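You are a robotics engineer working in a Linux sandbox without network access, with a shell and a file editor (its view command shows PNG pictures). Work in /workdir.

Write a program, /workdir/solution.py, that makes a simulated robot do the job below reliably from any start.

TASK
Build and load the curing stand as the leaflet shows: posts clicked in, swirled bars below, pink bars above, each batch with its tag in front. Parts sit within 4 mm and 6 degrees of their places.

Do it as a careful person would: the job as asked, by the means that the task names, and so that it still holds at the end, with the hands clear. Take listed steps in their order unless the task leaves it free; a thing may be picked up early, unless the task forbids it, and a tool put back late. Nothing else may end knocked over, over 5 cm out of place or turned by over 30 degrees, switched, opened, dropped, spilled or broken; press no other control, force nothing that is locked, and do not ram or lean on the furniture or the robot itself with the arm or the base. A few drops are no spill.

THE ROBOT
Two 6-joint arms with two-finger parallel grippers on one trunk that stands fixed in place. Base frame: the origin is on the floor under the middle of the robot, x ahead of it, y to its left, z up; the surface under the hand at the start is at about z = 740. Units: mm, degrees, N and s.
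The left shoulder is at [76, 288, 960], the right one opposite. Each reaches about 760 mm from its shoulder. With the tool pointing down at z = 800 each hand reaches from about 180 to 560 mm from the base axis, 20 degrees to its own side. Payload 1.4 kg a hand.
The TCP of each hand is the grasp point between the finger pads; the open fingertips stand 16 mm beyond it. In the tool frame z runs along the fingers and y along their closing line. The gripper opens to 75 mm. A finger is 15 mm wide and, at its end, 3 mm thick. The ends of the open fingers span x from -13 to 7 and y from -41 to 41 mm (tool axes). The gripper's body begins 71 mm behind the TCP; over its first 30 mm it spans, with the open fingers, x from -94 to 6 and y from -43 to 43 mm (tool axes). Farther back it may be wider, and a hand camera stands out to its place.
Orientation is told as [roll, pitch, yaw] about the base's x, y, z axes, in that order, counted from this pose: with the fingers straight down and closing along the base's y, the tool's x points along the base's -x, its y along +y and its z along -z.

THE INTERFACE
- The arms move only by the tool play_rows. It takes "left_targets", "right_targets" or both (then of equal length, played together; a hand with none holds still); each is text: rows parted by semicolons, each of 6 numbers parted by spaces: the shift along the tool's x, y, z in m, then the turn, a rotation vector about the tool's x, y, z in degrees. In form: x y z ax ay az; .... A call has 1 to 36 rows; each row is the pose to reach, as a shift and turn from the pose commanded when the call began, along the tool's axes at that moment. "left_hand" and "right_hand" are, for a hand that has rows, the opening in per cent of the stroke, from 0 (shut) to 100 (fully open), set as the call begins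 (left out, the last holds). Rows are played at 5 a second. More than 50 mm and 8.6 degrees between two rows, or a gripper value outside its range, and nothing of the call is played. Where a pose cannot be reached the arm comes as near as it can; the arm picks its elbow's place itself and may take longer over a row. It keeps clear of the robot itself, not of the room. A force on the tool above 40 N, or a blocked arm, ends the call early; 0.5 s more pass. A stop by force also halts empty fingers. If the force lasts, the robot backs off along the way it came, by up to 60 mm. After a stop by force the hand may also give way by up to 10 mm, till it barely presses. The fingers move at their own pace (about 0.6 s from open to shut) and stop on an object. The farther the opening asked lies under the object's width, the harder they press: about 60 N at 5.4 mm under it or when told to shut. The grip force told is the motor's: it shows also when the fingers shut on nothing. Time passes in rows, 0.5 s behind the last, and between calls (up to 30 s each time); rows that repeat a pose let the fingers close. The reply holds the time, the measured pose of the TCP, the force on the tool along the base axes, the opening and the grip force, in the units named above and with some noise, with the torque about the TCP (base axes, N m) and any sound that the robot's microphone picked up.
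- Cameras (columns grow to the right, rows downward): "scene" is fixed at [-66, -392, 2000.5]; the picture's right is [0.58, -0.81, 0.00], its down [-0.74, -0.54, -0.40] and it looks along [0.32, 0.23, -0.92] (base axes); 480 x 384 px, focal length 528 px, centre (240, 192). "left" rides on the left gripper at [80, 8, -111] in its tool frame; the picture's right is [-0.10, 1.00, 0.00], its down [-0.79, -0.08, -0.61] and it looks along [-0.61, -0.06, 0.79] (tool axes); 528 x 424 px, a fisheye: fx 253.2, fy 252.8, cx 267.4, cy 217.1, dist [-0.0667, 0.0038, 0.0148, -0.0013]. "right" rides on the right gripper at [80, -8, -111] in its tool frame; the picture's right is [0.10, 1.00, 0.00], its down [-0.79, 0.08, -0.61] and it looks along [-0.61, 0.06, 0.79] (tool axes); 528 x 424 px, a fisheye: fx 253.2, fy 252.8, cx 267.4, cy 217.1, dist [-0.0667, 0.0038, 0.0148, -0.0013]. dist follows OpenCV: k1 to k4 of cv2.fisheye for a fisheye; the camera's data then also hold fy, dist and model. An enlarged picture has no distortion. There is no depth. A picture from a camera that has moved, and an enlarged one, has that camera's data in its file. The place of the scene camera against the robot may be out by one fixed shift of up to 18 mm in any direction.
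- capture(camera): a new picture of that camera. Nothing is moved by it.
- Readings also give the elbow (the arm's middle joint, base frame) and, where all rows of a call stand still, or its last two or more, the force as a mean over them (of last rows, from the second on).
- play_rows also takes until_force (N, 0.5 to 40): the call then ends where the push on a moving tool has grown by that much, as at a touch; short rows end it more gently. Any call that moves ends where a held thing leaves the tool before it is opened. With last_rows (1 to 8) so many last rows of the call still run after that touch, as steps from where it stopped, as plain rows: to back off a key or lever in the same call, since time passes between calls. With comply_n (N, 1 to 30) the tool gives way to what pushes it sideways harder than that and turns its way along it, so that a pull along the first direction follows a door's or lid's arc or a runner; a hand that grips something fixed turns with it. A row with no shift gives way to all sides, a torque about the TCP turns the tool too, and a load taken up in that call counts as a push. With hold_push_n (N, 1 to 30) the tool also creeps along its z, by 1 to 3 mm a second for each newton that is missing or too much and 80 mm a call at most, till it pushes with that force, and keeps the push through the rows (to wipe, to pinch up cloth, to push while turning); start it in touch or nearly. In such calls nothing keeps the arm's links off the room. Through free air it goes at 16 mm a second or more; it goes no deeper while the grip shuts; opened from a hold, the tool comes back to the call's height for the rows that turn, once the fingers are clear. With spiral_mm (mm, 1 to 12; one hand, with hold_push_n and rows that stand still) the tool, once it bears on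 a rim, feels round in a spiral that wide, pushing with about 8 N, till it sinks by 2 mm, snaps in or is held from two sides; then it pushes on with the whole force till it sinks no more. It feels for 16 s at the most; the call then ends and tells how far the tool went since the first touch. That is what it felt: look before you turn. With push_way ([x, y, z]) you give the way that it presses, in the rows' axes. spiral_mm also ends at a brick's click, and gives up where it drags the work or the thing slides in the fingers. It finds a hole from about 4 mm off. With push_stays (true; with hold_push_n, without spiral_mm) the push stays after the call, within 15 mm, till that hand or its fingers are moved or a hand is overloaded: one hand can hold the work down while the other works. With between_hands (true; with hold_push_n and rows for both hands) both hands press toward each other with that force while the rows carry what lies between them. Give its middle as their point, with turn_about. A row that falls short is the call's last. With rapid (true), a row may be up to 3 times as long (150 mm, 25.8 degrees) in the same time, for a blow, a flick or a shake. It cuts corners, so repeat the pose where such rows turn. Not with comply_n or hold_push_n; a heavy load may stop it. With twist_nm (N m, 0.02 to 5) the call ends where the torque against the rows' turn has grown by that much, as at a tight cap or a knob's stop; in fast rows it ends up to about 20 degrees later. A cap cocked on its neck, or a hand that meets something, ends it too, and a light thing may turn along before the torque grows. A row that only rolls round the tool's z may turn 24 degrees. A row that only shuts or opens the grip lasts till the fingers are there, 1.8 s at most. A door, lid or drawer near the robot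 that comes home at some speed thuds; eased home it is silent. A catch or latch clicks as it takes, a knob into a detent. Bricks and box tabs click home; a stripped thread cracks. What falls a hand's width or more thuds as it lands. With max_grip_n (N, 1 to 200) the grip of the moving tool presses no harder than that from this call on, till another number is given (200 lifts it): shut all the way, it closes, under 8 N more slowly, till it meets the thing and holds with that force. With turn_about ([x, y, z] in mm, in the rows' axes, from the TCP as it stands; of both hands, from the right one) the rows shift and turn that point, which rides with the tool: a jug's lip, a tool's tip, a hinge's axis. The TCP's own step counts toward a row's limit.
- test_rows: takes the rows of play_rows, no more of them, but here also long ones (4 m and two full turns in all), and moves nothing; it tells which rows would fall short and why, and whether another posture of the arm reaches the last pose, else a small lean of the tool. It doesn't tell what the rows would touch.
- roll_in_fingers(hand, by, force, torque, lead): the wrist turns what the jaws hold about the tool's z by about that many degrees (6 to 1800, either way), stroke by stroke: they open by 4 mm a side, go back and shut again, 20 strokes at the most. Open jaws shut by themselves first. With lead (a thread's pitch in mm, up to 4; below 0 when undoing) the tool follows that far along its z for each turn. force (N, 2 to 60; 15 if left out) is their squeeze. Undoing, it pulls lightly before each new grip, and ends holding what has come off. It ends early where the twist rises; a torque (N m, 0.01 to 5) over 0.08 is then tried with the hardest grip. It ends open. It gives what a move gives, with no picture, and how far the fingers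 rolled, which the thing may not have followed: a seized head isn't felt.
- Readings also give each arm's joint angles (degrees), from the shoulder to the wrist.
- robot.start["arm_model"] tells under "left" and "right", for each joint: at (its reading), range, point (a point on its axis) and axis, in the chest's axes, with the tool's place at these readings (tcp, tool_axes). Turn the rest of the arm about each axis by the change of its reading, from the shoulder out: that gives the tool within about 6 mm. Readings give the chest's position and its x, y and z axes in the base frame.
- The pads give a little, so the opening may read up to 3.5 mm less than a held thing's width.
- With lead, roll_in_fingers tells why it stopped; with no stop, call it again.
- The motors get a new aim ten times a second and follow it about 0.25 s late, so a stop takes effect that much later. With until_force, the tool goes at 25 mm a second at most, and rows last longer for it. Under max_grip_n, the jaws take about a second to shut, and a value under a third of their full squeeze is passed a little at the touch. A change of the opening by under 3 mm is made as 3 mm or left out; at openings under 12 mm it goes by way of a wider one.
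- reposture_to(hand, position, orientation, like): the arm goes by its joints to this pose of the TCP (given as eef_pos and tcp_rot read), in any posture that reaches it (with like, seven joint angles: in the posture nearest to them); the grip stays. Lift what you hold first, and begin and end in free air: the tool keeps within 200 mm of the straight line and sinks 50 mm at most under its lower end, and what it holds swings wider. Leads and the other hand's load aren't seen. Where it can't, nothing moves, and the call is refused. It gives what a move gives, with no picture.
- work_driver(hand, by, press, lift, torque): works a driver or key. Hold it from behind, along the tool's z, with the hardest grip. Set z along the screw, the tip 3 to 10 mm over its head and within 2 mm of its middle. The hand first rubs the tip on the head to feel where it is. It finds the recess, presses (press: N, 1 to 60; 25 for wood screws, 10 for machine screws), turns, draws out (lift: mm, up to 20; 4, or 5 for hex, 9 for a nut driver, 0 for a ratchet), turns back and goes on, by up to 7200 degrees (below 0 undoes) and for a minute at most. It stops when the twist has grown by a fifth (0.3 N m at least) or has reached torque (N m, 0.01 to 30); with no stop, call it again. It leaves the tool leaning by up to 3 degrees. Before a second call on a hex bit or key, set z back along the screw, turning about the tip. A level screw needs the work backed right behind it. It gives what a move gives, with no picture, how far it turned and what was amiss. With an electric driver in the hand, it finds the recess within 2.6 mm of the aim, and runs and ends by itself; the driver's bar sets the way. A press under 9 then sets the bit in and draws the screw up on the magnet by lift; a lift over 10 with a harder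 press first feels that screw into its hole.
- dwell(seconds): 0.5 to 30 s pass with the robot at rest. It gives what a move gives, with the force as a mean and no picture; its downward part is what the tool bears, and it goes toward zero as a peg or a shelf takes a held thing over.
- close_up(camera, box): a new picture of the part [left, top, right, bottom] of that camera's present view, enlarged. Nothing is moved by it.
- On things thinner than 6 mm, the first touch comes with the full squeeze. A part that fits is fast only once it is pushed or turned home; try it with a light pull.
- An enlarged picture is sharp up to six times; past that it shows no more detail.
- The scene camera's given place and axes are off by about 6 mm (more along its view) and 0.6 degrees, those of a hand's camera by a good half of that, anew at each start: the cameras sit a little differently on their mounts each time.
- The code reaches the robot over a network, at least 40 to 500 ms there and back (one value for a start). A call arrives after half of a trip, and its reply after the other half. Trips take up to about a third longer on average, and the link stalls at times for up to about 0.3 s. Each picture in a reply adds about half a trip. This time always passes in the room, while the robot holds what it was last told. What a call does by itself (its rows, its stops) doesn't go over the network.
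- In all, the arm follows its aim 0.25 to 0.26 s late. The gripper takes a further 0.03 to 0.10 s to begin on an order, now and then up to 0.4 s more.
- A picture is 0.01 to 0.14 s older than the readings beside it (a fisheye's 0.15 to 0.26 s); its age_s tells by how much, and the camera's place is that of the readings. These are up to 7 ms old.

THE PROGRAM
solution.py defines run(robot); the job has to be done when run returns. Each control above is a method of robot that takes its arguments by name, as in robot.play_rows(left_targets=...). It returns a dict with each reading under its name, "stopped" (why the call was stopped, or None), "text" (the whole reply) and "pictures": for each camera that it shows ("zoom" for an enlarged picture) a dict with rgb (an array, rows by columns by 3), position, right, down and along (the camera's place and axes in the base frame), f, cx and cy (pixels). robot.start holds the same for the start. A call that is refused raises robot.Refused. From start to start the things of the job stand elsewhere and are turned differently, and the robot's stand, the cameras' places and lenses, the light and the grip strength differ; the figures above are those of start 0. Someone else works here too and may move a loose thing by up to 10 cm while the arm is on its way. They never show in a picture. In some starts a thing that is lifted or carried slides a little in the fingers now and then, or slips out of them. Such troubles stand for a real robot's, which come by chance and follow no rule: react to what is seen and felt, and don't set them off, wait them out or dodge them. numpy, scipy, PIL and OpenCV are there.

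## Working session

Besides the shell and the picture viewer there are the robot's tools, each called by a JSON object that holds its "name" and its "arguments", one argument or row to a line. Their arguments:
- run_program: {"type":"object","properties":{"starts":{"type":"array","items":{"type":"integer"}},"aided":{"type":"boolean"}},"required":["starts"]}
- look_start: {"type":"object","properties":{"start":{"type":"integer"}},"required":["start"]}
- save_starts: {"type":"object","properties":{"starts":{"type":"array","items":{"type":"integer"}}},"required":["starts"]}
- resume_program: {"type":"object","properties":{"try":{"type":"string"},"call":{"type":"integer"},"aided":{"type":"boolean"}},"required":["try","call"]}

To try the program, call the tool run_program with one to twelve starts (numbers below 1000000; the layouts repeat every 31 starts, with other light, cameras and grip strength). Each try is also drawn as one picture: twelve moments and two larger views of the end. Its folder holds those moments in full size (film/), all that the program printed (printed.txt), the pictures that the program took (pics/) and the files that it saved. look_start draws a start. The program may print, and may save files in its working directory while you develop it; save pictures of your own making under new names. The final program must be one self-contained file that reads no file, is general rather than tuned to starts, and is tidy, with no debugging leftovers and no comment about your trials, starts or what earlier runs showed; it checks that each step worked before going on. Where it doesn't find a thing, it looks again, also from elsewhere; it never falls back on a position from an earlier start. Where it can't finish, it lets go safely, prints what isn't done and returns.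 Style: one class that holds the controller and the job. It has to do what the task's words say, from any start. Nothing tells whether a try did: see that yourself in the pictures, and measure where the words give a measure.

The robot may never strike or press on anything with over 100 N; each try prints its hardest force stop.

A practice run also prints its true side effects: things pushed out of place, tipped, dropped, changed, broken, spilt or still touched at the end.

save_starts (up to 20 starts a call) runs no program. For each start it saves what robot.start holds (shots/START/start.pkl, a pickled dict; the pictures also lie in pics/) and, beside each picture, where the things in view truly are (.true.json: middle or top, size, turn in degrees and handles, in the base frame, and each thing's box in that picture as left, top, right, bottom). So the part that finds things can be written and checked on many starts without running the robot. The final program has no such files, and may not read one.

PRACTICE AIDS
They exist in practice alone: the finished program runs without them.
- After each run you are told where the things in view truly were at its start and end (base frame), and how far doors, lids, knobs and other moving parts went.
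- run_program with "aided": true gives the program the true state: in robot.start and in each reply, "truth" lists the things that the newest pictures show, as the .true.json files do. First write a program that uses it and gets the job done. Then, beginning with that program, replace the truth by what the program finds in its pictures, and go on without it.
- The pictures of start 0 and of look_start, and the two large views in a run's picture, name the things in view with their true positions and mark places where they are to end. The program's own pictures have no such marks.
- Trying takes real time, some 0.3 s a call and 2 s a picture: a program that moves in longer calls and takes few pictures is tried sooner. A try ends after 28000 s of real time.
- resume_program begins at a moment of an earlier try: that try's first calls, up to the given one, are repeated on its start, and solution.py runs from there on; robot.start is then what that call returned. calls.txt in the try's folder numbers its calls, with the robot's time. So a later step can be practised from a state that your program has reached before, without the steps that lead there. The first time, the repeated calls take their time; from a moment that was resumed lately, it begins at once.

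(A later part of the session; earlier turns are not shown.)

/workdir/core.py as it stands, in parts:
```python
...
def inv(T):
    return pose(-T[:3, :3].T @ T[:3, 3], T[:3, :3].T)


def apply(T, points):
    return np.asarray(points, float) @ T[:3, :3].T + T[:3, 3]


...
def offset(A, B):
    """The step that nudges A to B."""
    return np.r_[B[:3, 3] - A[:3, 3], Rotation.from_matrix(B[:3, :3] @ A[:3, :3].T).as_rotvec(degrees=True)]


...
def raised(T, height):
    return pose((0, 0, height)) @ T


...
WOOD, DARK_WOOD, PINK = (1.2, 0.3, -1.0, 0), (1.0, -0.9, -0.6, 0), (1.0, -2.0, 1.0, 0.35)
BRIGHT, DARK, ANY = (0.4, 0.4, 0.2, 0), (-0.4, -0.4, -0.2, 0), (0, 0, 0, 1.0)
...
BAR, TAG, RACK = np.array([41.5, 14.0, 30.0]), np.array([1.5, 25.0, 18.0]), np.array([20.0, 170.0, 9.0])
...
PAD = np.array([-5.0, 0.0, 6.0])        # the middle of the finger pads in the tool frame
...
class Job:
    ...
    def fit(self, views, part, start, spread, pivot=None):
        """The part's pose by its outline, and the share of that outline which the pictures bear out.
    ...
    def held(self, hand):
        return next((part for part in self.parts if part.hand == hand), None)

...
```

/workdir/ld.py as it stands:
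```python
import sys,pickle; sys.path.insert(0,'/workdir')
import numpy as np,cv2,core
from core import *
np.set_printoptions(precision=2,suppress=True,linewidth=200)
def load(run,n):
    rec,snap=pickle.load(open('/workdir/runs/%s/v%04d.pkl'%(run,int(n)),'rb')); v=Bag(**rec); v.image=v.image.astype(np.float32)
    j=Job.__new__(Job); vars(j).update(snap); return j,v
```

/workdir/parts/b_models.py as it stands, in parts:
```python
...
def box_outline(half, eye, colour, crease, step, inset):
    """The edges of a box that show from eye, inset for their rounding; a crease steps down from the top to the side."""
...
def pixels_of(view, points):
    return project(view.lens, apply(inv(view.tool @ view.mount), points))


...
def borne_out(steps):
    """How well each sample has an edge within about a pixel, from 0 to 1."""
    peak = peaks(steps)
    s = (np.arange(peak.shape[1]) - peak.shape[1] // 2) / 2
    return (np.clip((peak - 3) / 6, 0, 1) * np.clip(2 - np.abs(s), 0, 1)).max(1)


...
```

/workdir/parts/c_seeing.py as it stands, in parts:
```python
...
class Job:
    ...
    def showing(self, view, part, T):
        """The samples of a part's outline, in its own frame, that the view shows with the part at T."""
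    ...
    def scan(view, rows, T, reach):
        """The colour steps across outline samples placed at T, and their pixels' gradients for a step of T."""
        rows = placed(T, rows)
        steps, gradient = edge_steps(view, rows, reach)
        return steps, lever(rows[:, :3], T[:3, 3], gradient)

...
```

```bash
cd /workdir && awk '$1>196 && $1<2620' runs/042_start10/log.txt | grep -E ' in \[' | sed -e 's/\([ [-]\)0\.\([0-9]\)/\1.\2/g' | awk '{print $1,$4,$5,$6,"|",$11,$12,$13,$14,$15,$16}' | tr '\n' ';' | cut -c1-6000; echo; ls runs/042_start10/z02[2-9]* runs/042_start10/z04[0-1]* | xargs -n1 basename | tr '\n' ' '; cat zc.py
```

```text
224 [-1.90 .82 -2.99 | [-1.28 .71 -1.82 .83 3.1 .03];236 [-.84 .70 -3.6 | [.13 .76 -2.58 .96 1.44 -.15];267 [-.61 1.28 -5.6 | [-.31 .87 -4.8 .11 -.60 -.32];287 [.68 .08 .10 | [1.02 -.34 1.19 -.01 -.20 -.09];301 [-.75 .64 -1.45 | [-.36 .32 -.37 -.56 1.18 .06];354 [-.54 1.06 -2.25 | [.30 1.11 -1.15 -.24 .85 -.06];368 [-1.05 -.34 -1.18 | [-.20 -.35 .23 -1.05 -.23 -.40];408 [.04 -.65 .32 | [.48 -.89 1.37 -.79 .07 -.09];427 [-.14 .52 -1.39 | [.05 .37 -.61 -.42 1.57 -.23];430 [.31 .37 -1.76 | [.44 .15 -1.13 -.22 2.12 -.39];457 [.47 .54 .02 | [.99 .09 1.26 -.72 .33 .07];472 [-1.55 -.50 .51 | [-1.35 -.94 1.56 .10 2.84 .08];522 [-1.56 .43 -.04 | [-.97 .27 1.02 .48 2.58 .07];559 [-.37 1.74 -.20 | [-.94 .60 .87 .52 3.4 .40];590 [-1.02 1.72 -.70 | [-1.02 1.02 .44 .38 2.45 .23];628 [-2.04 1.62 -2.61 | [-1.84 1.07 -1.60 .66 2.96 .06];650 [-.34 1.76 -.42 | [-.54 .77 .57 -.18 3.3 .52];670 [-1.16 .83 -1.57 | [-.72 .29 -.15 .28 2.20 .14];679 [-.25 1.20 -2.30 | [-.14 .71 -.79 .34 1.48 -.15];731 [-1.87 .13 -.52 | [-.54 .24 .59 .21 2.49 .08];764 [-.60 .88 -.51 | [-.86 -.13 .86 .64 2.32 .06];788 [-1.95 .61 .10 | [-1.46 .25 1.55 .85 3.2 .17];829 [-1.42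 1.11 -.48 | [-1.17 .85 .54 .44 2.62 .35];869 [-2.52 .48 -.48 | [-2.10 .45 .48 -.28 3.3 .34];895 [-1.96 1.09 -.82 | [-1.27 .94 .32 .39 3.1 .10];929 [-1.86 .86 -.53 | [-1.15 .79 .54 .58 3.1 -.00];954 [-1.12 .95 -.67 | [-.78 .71 .20 .53 3.3 -.01];969 [-1.58 1.42 -1.09 | [-1.66 .83 .32 .65 3.9 .01];984 [-1.65 .15 -.82 | [-1.09 .44 .07 .72 3.7 .28];995 [-2.89 1.35 -.82 | [-2.42 1.11 .31 .92 3.9 .25];1029 [-1.99 1.47 -1.19 | [-1.61 1.24 -.15 .46 2.01 -.02];1053 [-.88 .64 -3.0 | [-.85 .20 -2.04 -.94 .35 -.03];1098 [-1.43 -.29 -.21 | [-.86 -.29 .76 .49 2.10 -.01];1112 [-.49 .74 -1.37 | [-.73 .10 -.21 .71 1.52 -.47];1137 [-.66 1.34 -.23 | [-.62 1.14 .70 .02 3.3 .10];1166 [-1.60 .60 .11 | [-1.84 -.21 1.21 .51 2.61 .23];1197 [-1.55 .97 -.05 | [-1.38 .59 .69 .65 3.2 -.10];1200 [-1.86 .58 -.35 | [-1.31 .53 .71 .82 3.3 .04];1225 [-1.71 1.52 -1.06 | [-1.39 1.05 .03 .08 1.52 -.02];1233 [-1.91 1.55 -1.45 | [-1.33 1.04 .10 .09 1.54 -.06];1257 [-2.33 .69 -.40 | [-2.08 .49 .71 .83 4.0 .36];1283 [-.86 .81 -.93 | [-.55 .61 .14 1.26 4.0 -.14];1320 [-2.26 .90 -.76 | [-1.93 .90 .15 .48 4.1 .48];1357 [-2.01 1.25 -.84 | [-1.72 1.08 .07 -.22 2.47 -.39];1391 [-2.73 .32 -.34 | [-1.80 .55 .62 .25 2.14 -.09];1428 [-1.69 .69 -.38 | [-1.31 .35 .68 .51 2.25 .32];1438 [-2.75 1.86 -.56 | [-2.06 1.30 .64 .28 3.1 -.26];1485 [-.89 1.79 -2.04 | [-.20 1.50 -.97 .77 3.1 .09];1497 [-.87 .46 -1.70 | [-.65 .03 -.44 .26 .84 -.01];1507 [-1.15 1.30 .04 | [-1.24 .69 .95 .19 2.30 .29];1535 [-.45 1.02 -1.62 | [-.72 .05 -.33 .96 1.81 -.44];1547 [-.42 1.00 -2.01 | [-.57 .06 -.55 1.16 1.49 -.27];1584 [-.89 .70 -1.02 | [-.79 -.10 .16 1.18 1.52 -.28];1599 [1.51 -.00 .29 | [1.35 -.58 1.55 .06 .41 -.29];1635 [-1.13 .41 -1.05 | [-1.19 -.02 .35 1.39 1.31 -.12];1644 [-.64 .89 -2.41 | [-.13 .72 -1.09 2.03 2.84 .31];1665 [-.23 -.50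 -1.38 | [-.52 -.41 -.40 .40 .39 -.08];1703 [.26 -.30 -.00 | [.36 -1.02 1.35 -.26 -.67 .02];1732 [-1.14 .34 -1.70 | [-.59 .22 -.43 .99 2.26 -.04];1783 [.84 .09 -.48 | [.90 -.27 1.09 .78 .40 .25];1839 [-.84 -.00 -.91 | [-.90 -.81 .10 1.14 1.45 -.08];1894 [-.61 .07 -.51 | [-1.25 -1.06 .50 1.35 1.32 -.35];1935 [-2.88 1.15 -.64 | [-2.07 1.13 .36 .04 3.7 .18];1966 [-.48 1.36 -1.60 | [-.41 .55 -.69 1.23 1.99 -.02];1976 [-.98 1.29 -1.43 | [-.85 .54 -.23 1.12 .26 -.14];2014 [-1.31 .39 .04 | [-1.37 .02 1.20 .41 2.18 .01];2025 [-.53 .03 -1.21 | [-.70 -.66 .06 1.03 2.18 -.47];2035 [-.37 .81 -1.85 | [-.19 .60 -.69 1.49 3.1 -.18];2061 [-.66 -.39 -1.54 | [-.59 -.81 -.37 1.32 2.12 -.09];2076 [.59 -.61 -.06 | [.95 -.96 1.41 .26 -.30 -.02];2093 [-.44 1.94 -1.78 | [-.61 .98 -.44 .98 2.83 .00];2107 [-.37 1.41 -1.99 | [-.46 .76 -.71 1.22 2.61 -.02];2126 [-1.93 -.69 -1.48 | [-.81 -.63 -.22 1.24 1.48 -.18];2138 [-1.13 -.09 -1.53 | [-.94 -.52 -.09 1.15 .94 -.20];2166 [.16 -.16 .26 | [.54 -.25 1.39 -.42 -.11 -.08];2178 [-.39 .78 -1.87 | [-.10 .37 -.92 .89 2.06 -.33];2204 [-1.26 .04 -1.47 | [-.82 .00 -.34 1.07 1.15 -.45];2228 [.44 -.64 -.11 | [.93 -.66 1.16 -.88 .46 .11];2240 [-1.54 .30 -.71 | [-1.03 .06 .18 1.01 .72 -.24];2258 [-1.02 .95 -2.04 | [-.43 .81 -.62 .99 1.66 -.36];2268 [-2.06 -.45 -1.88 | [-.77 -.26 -.41 .86 1.27 -.47];2278 [.85 .51 -.21 | [.55 -.67 1.40 .01 -1.04 -.21];2299 [-1.29 .63 -1.05 | [-.83 .24 -.34 .89 1.35 .20];2302 [-.79 .75 -1.10 | [-.76 -.00 -.44 1.07 1.64 .27];2319 [-.41 1.16 -1.85 | [-.67 .79 -.70 1.46 1.88 .13];2351 [-1.08 .17 -1.36 | [-1.04 -.40 -.26 .69 .37 -.36];2374 [-.59 -.95 -.13 | [.11 -.82 1.48 -.39 -.65 -.23];2409 [-.74 .61 -1.68 | [-.76 .22 -.37 1.32 1.95 .02];2422 [-1.15 .46 -2.20 | [-.61 .12 -.56 1.43 1.75 -.17];2430 [-1.27 .56 -1.72 | [-.97 -.08 -.18 1.41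 .93 -.12];2451 [.20 -.46 -.25 | [.86 -.95 1.48 .28 -1.01 .12];2468 [-1.66 .25 -1.16 | [-1.31 -.31 .12 1.02 2.70 .13];2498 [-.51 1.20 -1.25 | [-.59 .73 -.29 1.49 2.00 -.11];2521 [-.24 .46 -1.76 | [-.60 -.48 -.61 .84 1.82 -.00];2535 [-.58 -.19 -1.77 | [-.50 -.52 -.67 .81 .68 -.36];2573 [-.41 .39 .23 | [-.17 .06 1.51 .07 -1.16 -.11];2584 [-.68 .41 -2.08 | [-.18 .38 -1.00 1.20 2.09 -.30];2607 [-1.07 .11 -16.2 | [-1.64 -.54 -14.3 .76 .51 -.09];

z0221.png z0224.png z0227.png z0233.png z0236.png z0239.png z0261.png z0264.png z0267.png z0271.png z0274.png z0284.png z0287.png z0290.png z0298.png z0405.png z0408.png z0411.png z0416.png """zc.py HALF SCALE run:n,n ... -> v/m.jpg : crops of zoom pictures round the held part's foot, with overlay dots"""
import sys,pickle; sys.path.insert(0,'/workdir')
import numpy as np,cv2,core
from core import *
half,sc=int(sys.argv[1]),float(sys.argv[2]); tiles=[]
for a in sys.argv[3:]:
    run,ns=a.split(':')
    for n in ns.split(','):
        rec,snap=pickle.load(open('runs/%s/v%04d.pkl'%(run,int(n)),'rb')); v=Bag(**rec); v.image=v.image.astype(np.float32)
        j=Job.__new__(Job); vars(j).update(snap); part=j.held(v.hand); T=rec['partT']
        base=j.bottom if part.kind!='rose tag' else j.green
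        u=pixels_of(v,apply(T,(0,0,-STYLES[part.kind].foot+3))); x0,y0=(u-half).astype(int)
        im=cv2.warpAffine(rec['image'][:,:,::-1].copy(),np.float32([[sc,0,-x0*sc+(sc-1)/2],[0,sc,-y0*sc+(sc-1)/2]]),(int(2*half*sc),)*2,flags=cv2.INTER_CUBIC)
        raw=im.copy()
        for p,X,c in ((part,T,(255,255,0)),(base,rec['under'],(0,255,0))):
            rows=j.showing(v,p,X)
            for q in pixels_of(v,apply(X,rows[:,:3])):
                x,y=((q-(x0,y0)+.5)*sc).astype(int)
                if 0<x<len(im)-1 and 0<y<len(im)-1: im[y-1:y+1,x-1:x+1]=c
        cv2.putText(im,n,(4,16),0,.5,(0,255,255),1); tiles.append(im)
c=max(1,1500//len(tiles[0])); c=min(c,len(tiles))
while len(tiles)%c: tiles.append(0*tiles[0])
cv2.imwrite('v/m.jpg',np.vstack([np.hstack(tiles[i:i+c]) for i in range(0,len(tiles),c)]),[1,92])
```

```bash
cd /workdir && python3 zc.py 150 1.6 042_start10:221,224,236,267,271,287,430,2607,2610
```

```text
(no output)
```

View /workdir/v/m.jpg

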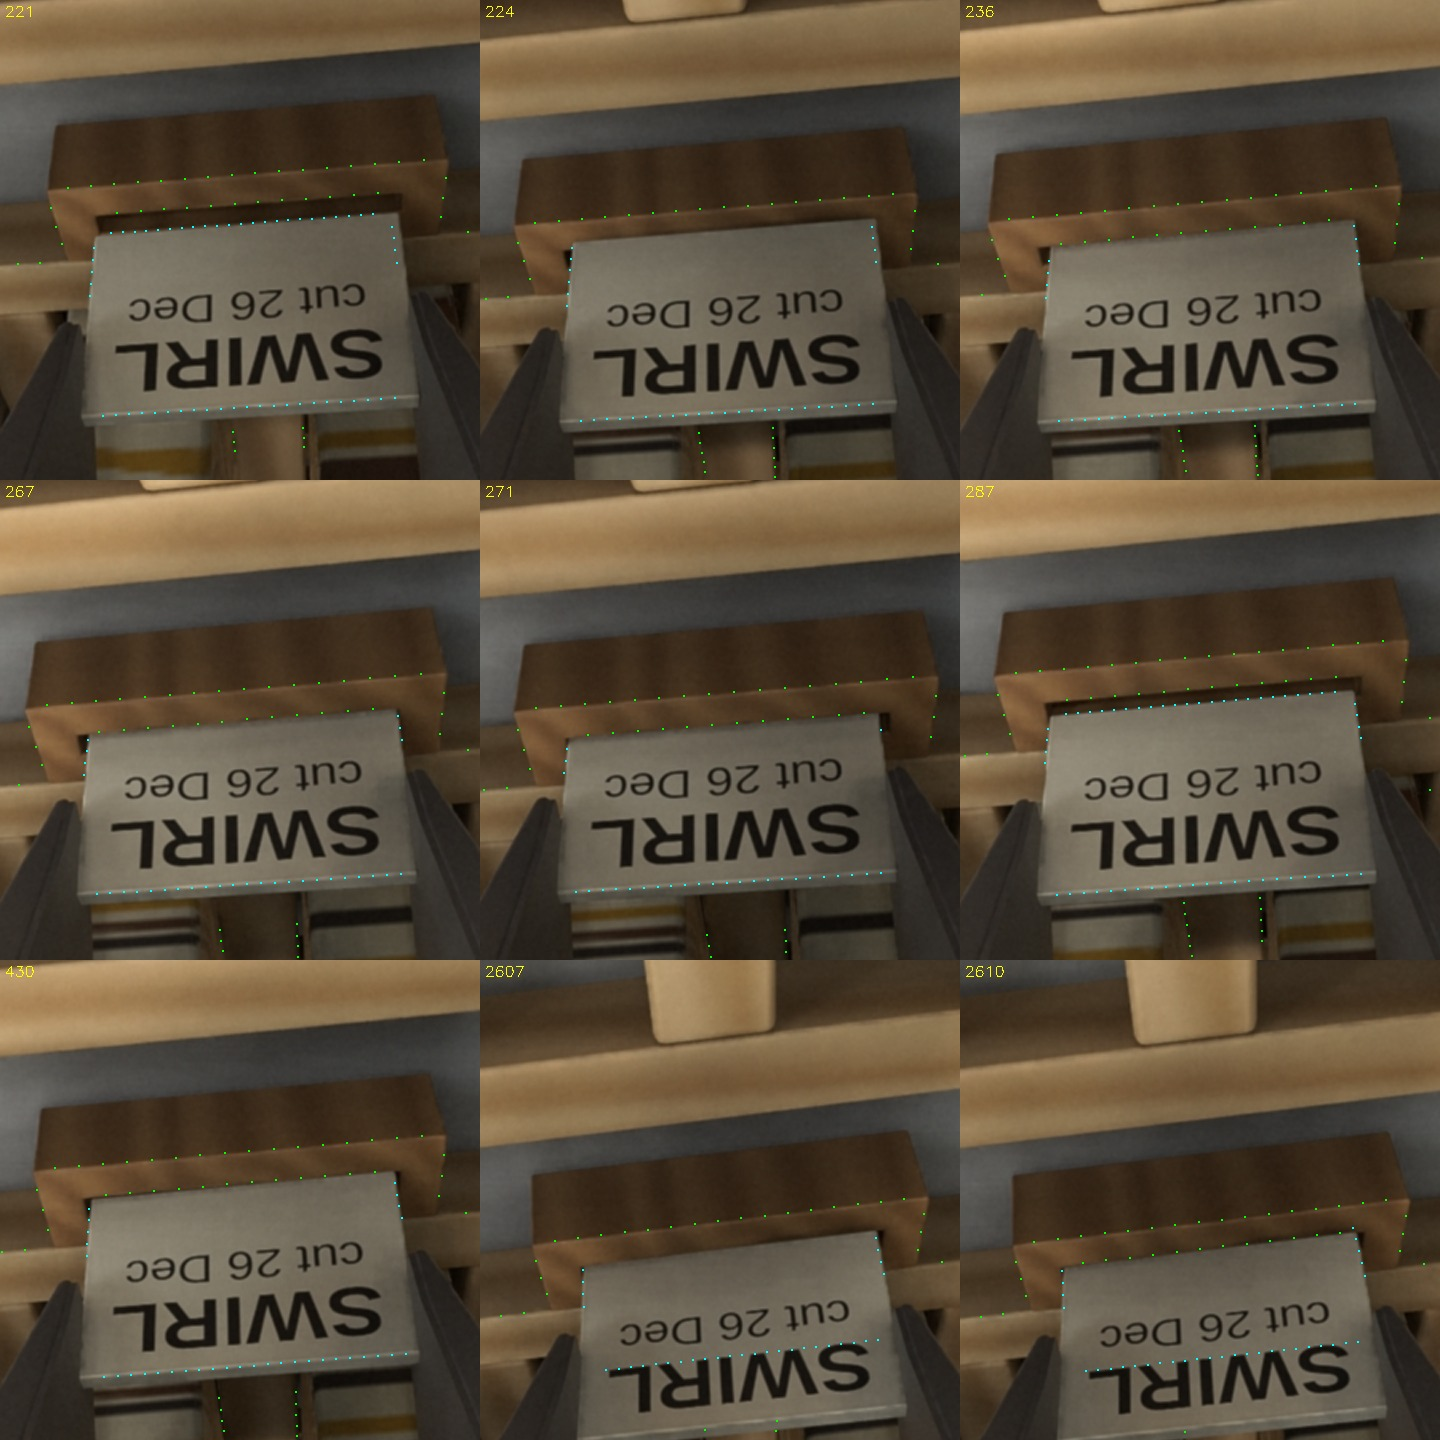

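```bash
cd /workdir && K='(swirt|roset)' python3 st.py runs/039_* runs/042_* | grep -E 'runs|swirt|roset' | cut -c1-170 | sed -e 's/runs\///' | grep -v 'in  | dn  |'
```

```text
039_start100
 198 swirt19L t20 t83 L9 p36 | in -0.3,0.0,-2 -0.0,0.9,-5 | dn 0 | res -1,-1,1 0.91 
 604 roset20L t20 t64 L7 p16 | in 0.5,0.4,-3 | dn 0 | res -1,1,1 0.83 
039_start101
 204 swirt19L t20 t51 L5 p16 | in -0.8,0.7,-6 | dn 0 | res 1,1,1 1.00 
 632 roset20R t20 t61 L5 p11 | in 0.3,-0.2,-8 | dn -0 | res -2,-1,-0 0.95 
039_start102
 184 swirt19L t40 t149 L21 p65 | in 0.1,0.6,-2 0.6,-0.6,2 -0.6,0.8,-2 1.4,-0.7,2 -1.1,0.7,-4 | dn 2 -1 | res -0,-0,0 0.99 
 755 roset20R t20 t67 L6 p17 | in -0.2,-0.1,-1 -0.5,0.1,-1 0.7,0.2,-8 | dn 1 | res 0,1,0 0.88 
039_start93
 195 swirt19R t20 t186 L15 p94 | in 2.0,1.4,3 2.2,1.1,1 0.0,-0.6,-6 | dn -1 | res 0,-0,0 0.98 
 712 roset20R t20 t52 L4 p11 | in -0.2,-0.3,-22 | dn -1 | res 1,0,0 0.90 
039_start94
 188 swirt19L t20 t69 L5 p21 | in -0.3,0.7,-3 | dn -1 | res 0,1,0 1.00 
 639 roset20R t20 t80 L6 p16 | in -0.2,-0.4,-4 | dn 0 | res 1,-1,0 0.93 
039_start95
039_start96
 215 swirt19L t25 t59 L6 p17 | in 0.3,0.2,-4 | dn -0 | res -1,-0,-0 0.90 
 661 roset20R t20 t64 L5 p11 | in 0.6,-0.4,-7 | dn 0 | res 0,-1,0 0.71 
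039_start97
 181 swirt19L t20 t54 L5 p16 | in -0.0,0.3,-4 | dn -0 | res -0,1,1 1.00 
 593 roset20R t20 t86 L5 p27 | in -0.0,-0.3,-5 | dn 0 | res 1,-1,0 0.84 
039_start98
 205 swirt19L t20 t64 L7 p26 | in -0.5,-0.1,-2 -0.5,0.9,-4 | dn 1 | res -1,1,1 0.92 
 649 roset20L t20 t92 L10 p35 | in -0.5,0.1,-1 -0.4,0.5,-4 | dn 1 | res 0,1,0 0.74 
039_start99
 209 swirt19L t20 t66 L5 p18 | in -0.3,0.6,-7 | dn -0 | res -2,0,0 0.98 
 705 roset20R t20 t117 L8 p31 | in -0.7,0.2,-1 -0.2,0.2,-4 | dn 1 | res -1,-1,1 0.92 
042_start10
 196 swirt19L t20 t2386 L341 p1328 | in -1.3,0.7,-2 0.1,0.8,-3 -0.3,0.9,-5 1.0,-0.3,1 -0.4,0.3,-0 0.3,1.1,-1 -0.2,-0.3,0 0.5,-0.9,1 0.1,0.4,-1 0.4,0.1,-1 1.0,0.1,1 -1.4,-
 2988 roset20L t20 t77 L8 p22 | in -2.0,0.6,0 0.2,0.6,-4 | dn -1 | res -0,-0,1 0.80 
042_start11
 184 swirt19L t20 t78 L10 p32 | in -0.2,0.1,-1 0.2,0.2,-1 -0.7,1.2,-4 | dn -0 | res 0,1,0 1.00 
 616 roset20R t20 t82 L8 p24 | in -0.0,-0.1,-1 0.1,-0.1,-1 0.4,-0.5,-5 | dn -0 | res 0,1,0 0.73 
042_start12
 212 swirt19L t20 t103 L14 p55 | in 0.1,0.9,-1 -0.7,0.9,-4 | dn -1 | res 1,1,0 1.00 
 702 roset20L t20 t92 L10 p37 | in -2.2,-0.8,0 -0.4,0.3,-4 | dn 1 | res 1,-0,0 0.82 
042_start13
 201 swirt19L t20 t64 L8 p22 | in -0.4,0.2,-1 -0.2,0.1,-1 -0.4,0.2,-6 | dn -0 | res 1,1,0 1.00 
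 692 roset20R t20 t80 L6 p22 | in -0.8,-0.3,-4 | dn 1 | res 0,-1,0 0.87 
042_start14
 180 swirt19L t20 t76 L7 p30 | in -1.2,0.5,-0 -1.0,0.4,-0 0.0,0.7,-6 | dn -0 | res 1,1,0 0.98 
042_start15
 245 swirt19L t35 t86 L10 p42 | in -0.8,0.0,-0 -0.9,-0.0,-0 0.4,0.8,-6 | dn -0 | res -2,-0,0 0.99 
 723 roset20L t25 t87 L6 p37 | in 0.0,-0.5,-4 | dn 3 -1 | res 0,1,0 0.84 
042_start16
 190 swirt19L t20 t68 L6 p23 | in -0.0,0.7,-5 | dn -0 | res 0,1,0 1.00 
042_start17
 203 swirt19L t20 t49 L8 p15 | in -0.4,0.6,-0 -0.1,0.9,-3 | dn 0 | res 1,1,0 1.00 
042_start18
042_start19
 237 swirt19L t25 t56 L5 p26 | in 0.3,0.6,-4 | dn 0 | res -2,0,1 0.95 
 806 roset20L t25 t63 L6 p17 | in 0.6,0.5,-6 | dn 0 | res -0,1,1 0.73 
```

```bash
cd /workdir && cat > tg.py <<'EOF'
import sys,glob,re,os
from ld import *
orig=core.outline
def creased(kind,eye):
    if 'tag' in kind: return box_outline(TAG,eye,*{'rose tag':(PINK,ANY,2,0.15),'swirl tag':(ANY,ANY,2,0.15)}[kind])
    return orig(kind,eye)
for run in sorted(glob.glob('runs/039_*')+glob.glob('runs/042_*')):
    run=os.path.basename(run); seen={}
    for f in sorted(glob.glob('runs/%s/z*.png'%run)):
        n=int(f[-8:-4]); j,v=load(run,n); p=j.held(v.hand)
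        if not p or 'tag' not in p.kind or p.style.width<10 or seen.get(p.kind,0)>=1: continue
        seen[p.kind]=seen.get(p.kind,0)+1
        nom=v.tool@inv(j.task.grasp); T=v.partT
        core.outline=orig; s0=borne_out(j.scan(v,j.showing(v,p,T),T,2)[0]).mean()
        core.outline=creased
        best=max((j.fit([v],p,raised(T,dz),np.array([.03,.3,1,.5,2.5,.3]),apply(v.tool,PAD)) for dz in (-2.3,0,2.3)),key=lambda f:f[1])
        print(run[4:],n,p.kind[:4],'old',offset(nom,T)[[0,2,4]],'%.2f'%s0,'new',offset(nom,best[0])[[0,2,4]],'%.2f'%best[1],'foot dx %.1f'%(apply(best[0],(0,0,-18))-apply(T,(0,0,-18)))[0])
EOF
python3 tg.py
```

```text
start100 207 swir old [ 0.74 -2.14  0.88] 0.89 new [ 0.76 -2.21  0.67] 0.90 foot dx 0.1
start100 616 rose old [-0.25 -0.05 -0.18] 0.85 new [-0.26 -0.   -0.08] 0.88 foot dx -0.0
start101 217 swir old [-0.46  1.69 -0.3 ] 1.00 new [-0.5   1.73 -0.3 ] 0.99 foot dx -0.0
start101 643 rose old [-0.41 -5.99  2.38] 0.83 new [-0.39 -6.    2.31] 0.88 foot dx 0.0
start102 194 swir old [-0.25  2.32  4.46] 0.98 new [-0.44  2.52  6.03] 0.97 foot dx -0.7
start102 767 rose old [-0.6   1.67 -0.06] 0.84 new [-0.56  1.66 -0.19] 0.89 foot dx 0.1
start93 212 swir old [-1.45  6.24  4.71] 0.94 new [-1.44  6.21  4.65] 0.97 foot dx 0.0
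start93 722 rose old [0.24 1.09 0.32] 0.91 new [0.28 1.09 0.29] 0.94 foot dx 0.0
start94 201 swir old [-0.67 -1.2   0.55] 0.91 new [-0.63 -1.27  0.41] 0.94 foot dx 0.1
start94 657 rose old [-0.37 -0.76  1.07] 0.86 new [-0.31 -0.79  0.98] 0.89 foot dx 0.1
start96 228 swir old [-1.04 -0.7   3.59] 0.84 new [-1.12 -0.66  3.48] 0.85 foot dx -0.0
start96 676 rose old [-0.8   0.92  0.31] 0.85 new [-0.81  0.97  0.38] 0.89 foot dx -0.0
start97 190 swir old [-0.11 -1.26  0.29] 0.95 new [-0.09 -1.26  0.31] 0.98 foot dx 0.0
start97 606 rose old [-0.4  -1.39  0.93] 0.85 new [-0.44 -1.29  1.07] 0.90 foot dx -0.1
start98 213 swir old [ 0.58 -3.3   1.27] 0.93 new [ 0.6  -3.32  1.26] 0.94 foot dx 0.0
start98 664 rose old [-0.59  0.49  0.68] 0.84 new [-0.59  0.52  0.69] 0.89 foot dx -0.0
start99 218 swir old [-0.4  -0.78  1.63] 1.00 new [-0.35 -0.82  1.67] 1.00 foot dx 0.0
start99 716 rose old [ 0.46 -5.86  1.35] 0.85 new [ 0.44 -5.82  1.22] 0.89 foot dx 0.0
start10 208 swir old [ 1.1  -4.3  -1.59] 0.93 new [-0.04 -2.35  1.37] 0.91 foot dx -2.1
start10 2999 rose old [0.52 0.54 1.46] 0.88 new [0.6  0.48 1.4 ] 0.90 foot dx 0.1
start11 193 swir old [ 0.74  1.3  -3.34] 0.96 new [ 0.75  1.29 -3.39] 0.99 foot dx 0.0
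start11 627 rose old [ 0.85  1.13 -0.8 ] 0.70 new [ 0.77  1.35 -0.33] 0.80 foot dx -0.2
start12 224 swir old [-0.16 -1.63  0.05] 0.94 new [-0.83 -0.2   3.18] 0.95 foot dx -1.6
start12 714 rose old [-1.09 -0.51  1.55] 0.86 new [-1.07 -0.52  1.47] 0.90 foot dx 0.0
start13 214 swir old [-0.36 -2.65  1.1 ] 0.89 new [-0.4  -2.59  1.19] 0.92 foot dx -0.1
start13 704 rose old [-0.73  1.62 -0.49] 0.87 new [-0.71  1.66 -0.4 ] 0.89 foot dx -0.0
start14 193 swir old [ 0.3  -0.97 -1.58] 0.95 new [-0.53  0.62  1.54] 0.97 foot dx -1.8
start15 256 swir old [-1.08 -1.32  1.57] 0.91 new [-1.11 -1.32  1.31] 0.90 foot dx 0.0
start15 735 rose old [-0.46 -0.64  0.81] 0.86 new [-0.42 -0.61  0.74] 0.90 foot dx 0.1
start16 200 swir old [ 0.24 -1.23  0.15] 0.87 new [ 0.23 -1.22  0.16] 0.91 foot dx -0.0
start17 212 swir old [ 0.04 -3.09 -1.47] 0.92 new [-1.1  -1.2   1.46] 0.98 foot dx -2.1
start19 255 swir old [-1.1   0.5   3.91] 1.00 new [-1.2   0.54  3.72] 1.00 foot dx -0.0
start19 819 rose old [-0.65  0.92  1.4 ] 0.90 new [-0.62  0.92  1.34] 0.92 foot dx 0.1
```

```bash
cd /workdir && cat > tg2.py <<'EOF'
import sys,glob,re,os
from ld import *
orig=core.outline
def creased(kind,eye):
    if 'tag' in kind: return box_outline(TAG,eye,*{'rose tag':(PINK,ANY,2,0.15),'swirl tag':(ANY,ANY,2,0.15)}[kind])
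    return orig(kind,eye)
core.outline=creased; tiles=[]
for run,n in [('042_start10',208),('042_start12',224),('042_start14',193),('042_start17',212),('039_start102',194),('039_start93',212),('042_start11',193),('042_start11',627)]:
    j,v=load(run,n); p=j.held(v.hand); T=v.partT; nom=v.tool@inv(j.task.grasp)
    fs=[j.fit([v],p,raised(T,dz),np.array([.03,.3,.5,.3,1,.3]),apply(v.tool,PAD)) for dz in (-2.3,0,2.3)]
    print(run,n,[('%.1f'%offset(nom,f[0])[2],'%.1f'%offset(nom,f[0])[4],'%.2f'%f[1]) for f in fs])
    X=max(fs,key=lambda f:f[1])[0]
    u=pixels_of(v,apply(X,(0,0,0))); half,sc=125,1.5; x0,y0=(u-half).astype(int)
    im=cv2.warpAffine(v.image[:,:,::-1].astype(np.uint8).copy(),np.float32([[sc,0,-x0*sc+(sc-1)/2],[0,sc,-y0*sc+(sc-1)/2]]),(int(2*half*sc),)*2,flags=cv2.INTER_CUBIC)
    for q in pixels_of(v,apply(X,j.showing(v,p,X)[:,:3])):
        x,y=((q-(x0,y0)+.5)*sc).astype(int)
        if 0<x<len(im)-1 and 0<y<len(im)-1: im[y-1:y+1,x-1:x+1]=(255,255,0)
    tiles.append(im)
cv2.imwrite('v/m.jpg',np.vstack([np.hstack(tiles[:4]),np.hstack(tiles[4:])]),[1,92])
EOF
python3 tg2.py
```

```text
042_start10 208 [('-4.4', '-1.8', '0.65'), ('-2.5', '1.4', '0.91'), ('-2.6', '1.5', '0.91')]
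042_start12 224 [('-1.7', '-0.3', '0.66'), ('-0.1', '3.0', '0.95'), ('-0.2', '3.1', '0.95')]
042_start14 193 [('-1.3', '-2.3', '0.65'), ('0.6', '1.4', '0.96'), ('0.5', '1.6', '0.96')]
042_start17 212 [('-3.1', '-1.6', '0.65'), ('-1.4', '1.5', '0.97'), ('-1.5', '1.7', '0.95')]
039_start102 194 [('2.4', '5.3', '0.97'), ('2.5', '5.6', '0.97'), ('2.6', '5.8', '0.97')]
039_start93 212 [('6.1', '4.7', '0.96'), ('6.2', '4.7', '0.97'), ('6.3', '4.5', '0.96')]
042_start11 193 [('1.3', '-3.4', '0.98'), ('1.3', '-3.4', '0.99'), ('1.3', '-3.3', '0.98')]
042_start11 627 [('1.3', '-0.4', '0.80'), ('1.3', '-0.4', '0.80'), ('1.4', '-0.3', '0.80')]
```

View /workdir/v/m.jpg

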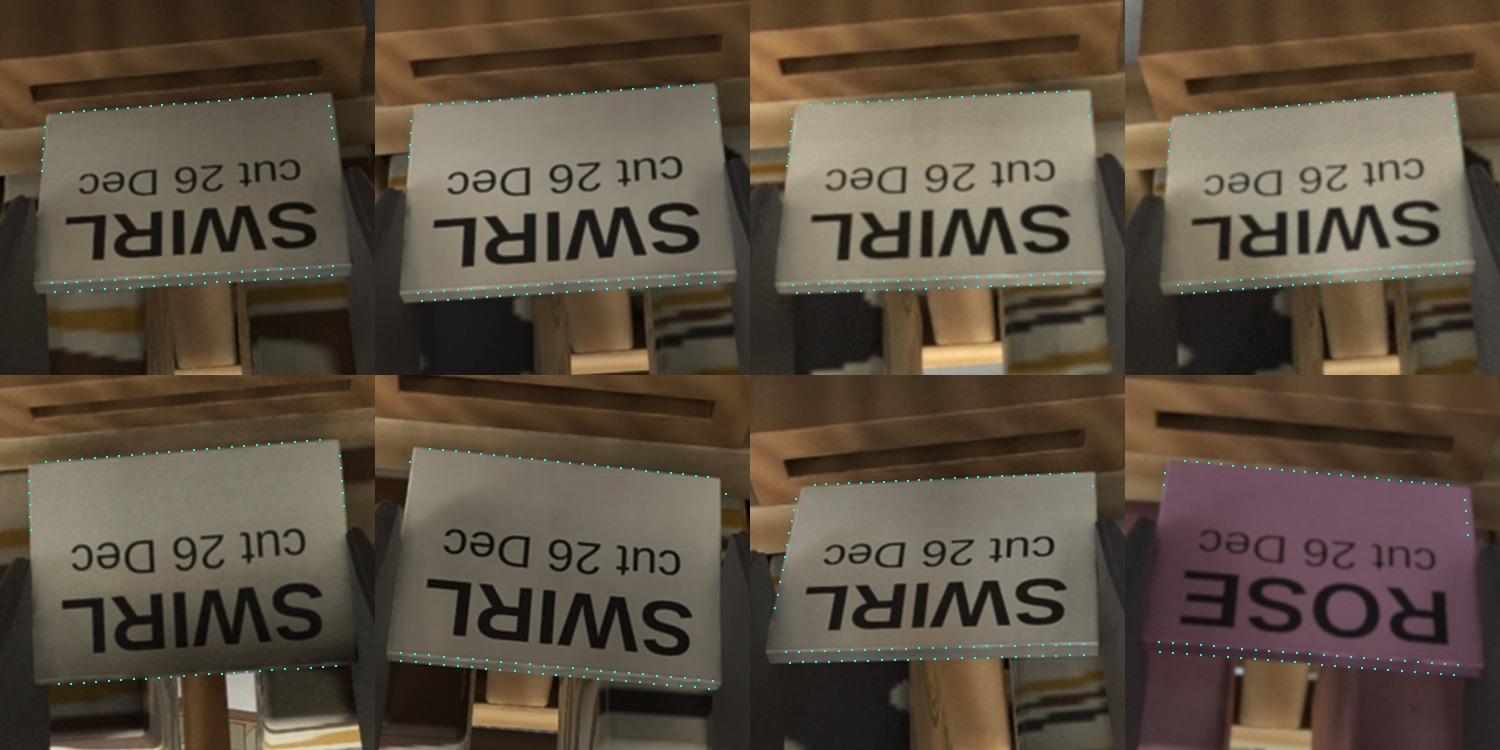

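```bash
cd /workdir && python3 st.py runs/039_* runs/042_* > /tmp/st.txt; python3 - <<'EOF'
import re,collections,numpy as np
np.set_printoptions(precision=2,suppress=True)
d=collections.defaultdict(list)
for l in open('/tmp/st.txt'):
    m=re.match(r' \d+ ([a-z]+)\d+([LR]) .*\| in (.*?) \|',l)
    if m and m[3].strip():
        ins=[[float(x) for x in w.split(',')] for w in m[3].split()]
        d[m[1],m[2]].append(ins[0]+[len(ins)])
for k,v in sorted(d.items()):
    v=np.array(v); print(k,len(v),'median',np.median(v,0)[:3],'sd',v.std(0)[:2],'landings',collections.Counter(v[:,3].astype(int).tolist()).most_common())
EOF
cat pk.py; grep -E 'pink[a-z]*[0-9]+[LR]' /tmp/st.txt | awk -F'|' '{n=split($2,a," "); if(n>4) print $1,$2}' | cut -c1-260
```

```text
('grees', 'L') 9 median [ 0.1  0.4 -5. ] sd [0.47 0.58] landings [(1, 8), (3, 1)]
('grees', 'R') 9 median [ 0.3  0.2 -5. ] sd [0.47 0.37] landings [(1, 7), (2, 2)]
('pinkb', 'L') 20 median [-1.8  0.7 -6. ] sd [0.56 0.51] landings [(1, 19), (2, 1)]
('pinkb', 'R') 82 median [-1.8  -0.25 -5.  ] sd [0.79 0.52] landings [(1, 64), (2, 13), (11, 2), (5, 2), (4, 1)]
('post', 'L') 33 median [ 1.8 -0.2  0. ] sd [0.46 0.46] landings [(1, 33)]
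('post', 'R') 39 median [ 1.9  0.7 -1. ] sd [0.64 0.59] landings [(1, 38), (2, 1)]
('roset', 'L') 6 median [-0.25  0.25 -2.  ] sd [1.12 0.53] landings [(1, 3), (2, 3)]
('roset', 'R') 9 median [-0.2 -0.3 -4. ] sd [0.41 0.18] landings [(1, 6), (3, 2), (2, 1)]
('swirb', 'L') 90 median [-1.6  0.9 -5. ] sd [0.76 0.44] landings [(1, 80), (2, 6), (3, 2), (7, 1), (4, 1)]
('swirb', 'R') 29 median [-1.5 -0.7 -5. ] sd [0.84 0.48] landings [(1, 25), (2, 3), (6, 1)]
('swirt', 'L') 17 median [-0.3  0.6 -2. ] sd [0.46 0.3 ] landings [(1, 7), (2, 4), (3, 4), (5, 1), (98, 1)]
('swirt', 'R') 1 median [2.  1.4 3. ] sd [0. 0.] landings [(3, 1)]
"""edge measure for pink things: support at the right pose, scatter from perturbed starts, support at wrong poses"""
import sys,glob,re,os,random
from ld import *
kind,what=sys.argv[1:3]; N=int(sys.argv[3]); cases=[]
for f in sorted(glob.glob('runs/039*/log.txt')+glob.glob('runs/042*/log.txt')):
    for l in open(f):
        w=l.split()
        if len(w)>5 and w[2]==what and ' '.join(w[3:5])==kind and os.path.exists(f[:-7]+'v%04d.pkl'%int(w[0])): cases.append((f[5:-8],int(w[0]),int(w[5]) if what=='follow' else None,float(w[-1])))
cases=sorted({c[:3]:c for c in cases}.values(),key=lambda c:c[3]); random.seed(1)
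cases=cases[:N//3]+random.sample(cases[N//3:],min(N-N//3,len(cases)-N//3))
res={}
for run,n,num,s0 in cases:
    j,v=load(run,n)
    if what=='follow': p=j.parts[num]
    elif what=='grip': p=j.held(v.hand)
    else: p=j.task.part if j.task.part.done else min((q for q in j.parts if q.kind==kind and q.done),key=lambda q:np.linalg.norm(q.T[:2,3]-v.tool[:2,3]),default=None)
    if p is None or p.T is None: continue
    T0=j.pose_in(v,p); base=None
    for a in (0,.35,.6,'any'):
        core.PINK=(1,-2,1,a) if a!='any' else (0,0,0,1); rng=np.random.default_rng(n)
        sp=p.style.play if what=='grip' else p.style.spread if what=='follow' else np.array((1,1,.5,.5,1,1)); pv=apply(v.tool,PAD) if what=='grip' else None
        T,s=j.fit([v],p,T0,sp,pv); base=T if base is None else base
        ds=[offset(T,j.fit([v],p,T0@nudged(np.eye(4),rng.normal(size=6)*sp*.7),sp,pv)[0]) for _ in range(3)]
        wrong=j.fit([v],p,pose((*(rng.choice([-1,1],2)*(18,25)),0))@T0,sp*3,pv) if what!='grip' else (T,0)
        res.setdefault(a,[]).append((s,np.abs(ds)[:,:3].max(),np.linalg.norm(offset(base,T)[:3]),wrong[1]*(np.linalg.norm(offset(T,wrong[0])[:2])>6)))
for a,r in res.items():
    r=np.array(r); print(a,len(r),'support min/10%/med',np.percentile(r[:,0],(0,10,50)),'scatter med/90/max',np.percentile(r[:,1],(50,90,100)),'shift vs old',np.percentile(r[:,2],(50,90,100)),'wrong 90/max',np.percentile(r[:,3],(90,100)))
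 647 pinkb13R t10 t110 L17 p25   in -0.7,0.6,-7 2.8,-0.5,1 3.0,-0.5,1 -2.7,0.3,-5 4.9,-0.6,1 4.8,-0.6,2 5.0,-0.5,1 -4.4,0.2,-1 -4.4,0.2,-1 0.3,1.1,-8 -0.3,-1.8,-6 
 594 pinkb18R t35 t184 L23 p23   in -2.2,0.1,-2 -2.3,-0.1,-3 3.9,-0.7,-0 4.0,-0.6,-0 -3.7,-0.3,-1 -4.2,-0.2,-1 5.2,-0.0,-0 5.5,0.1,-0 -5.6,0.7,-1 -6.0,0.7,-1 0.7,0.1,-3 
 584 pinkb14R t35 t65 L12 p13   in -2.1,0.0,-1 3.5,0.4,0 3.0,0.4,1 -2.9,-0.4,-3 -3.5,-0.5,-3 
 687 pinkb18R t10 t57 L7 p15   in -1.3,-0.5,-1 -1.8,-0.7,-2 0.9,0.3,-3 -0.1,-0.1,-8 
 728 pinkb15R t10 t64 L10 p11   in -1.5,0.4,-3 -1.9,0.0,-5 2.8,0.0,0 2.8,0.1,1 -3.0,-0.3,-3 
```

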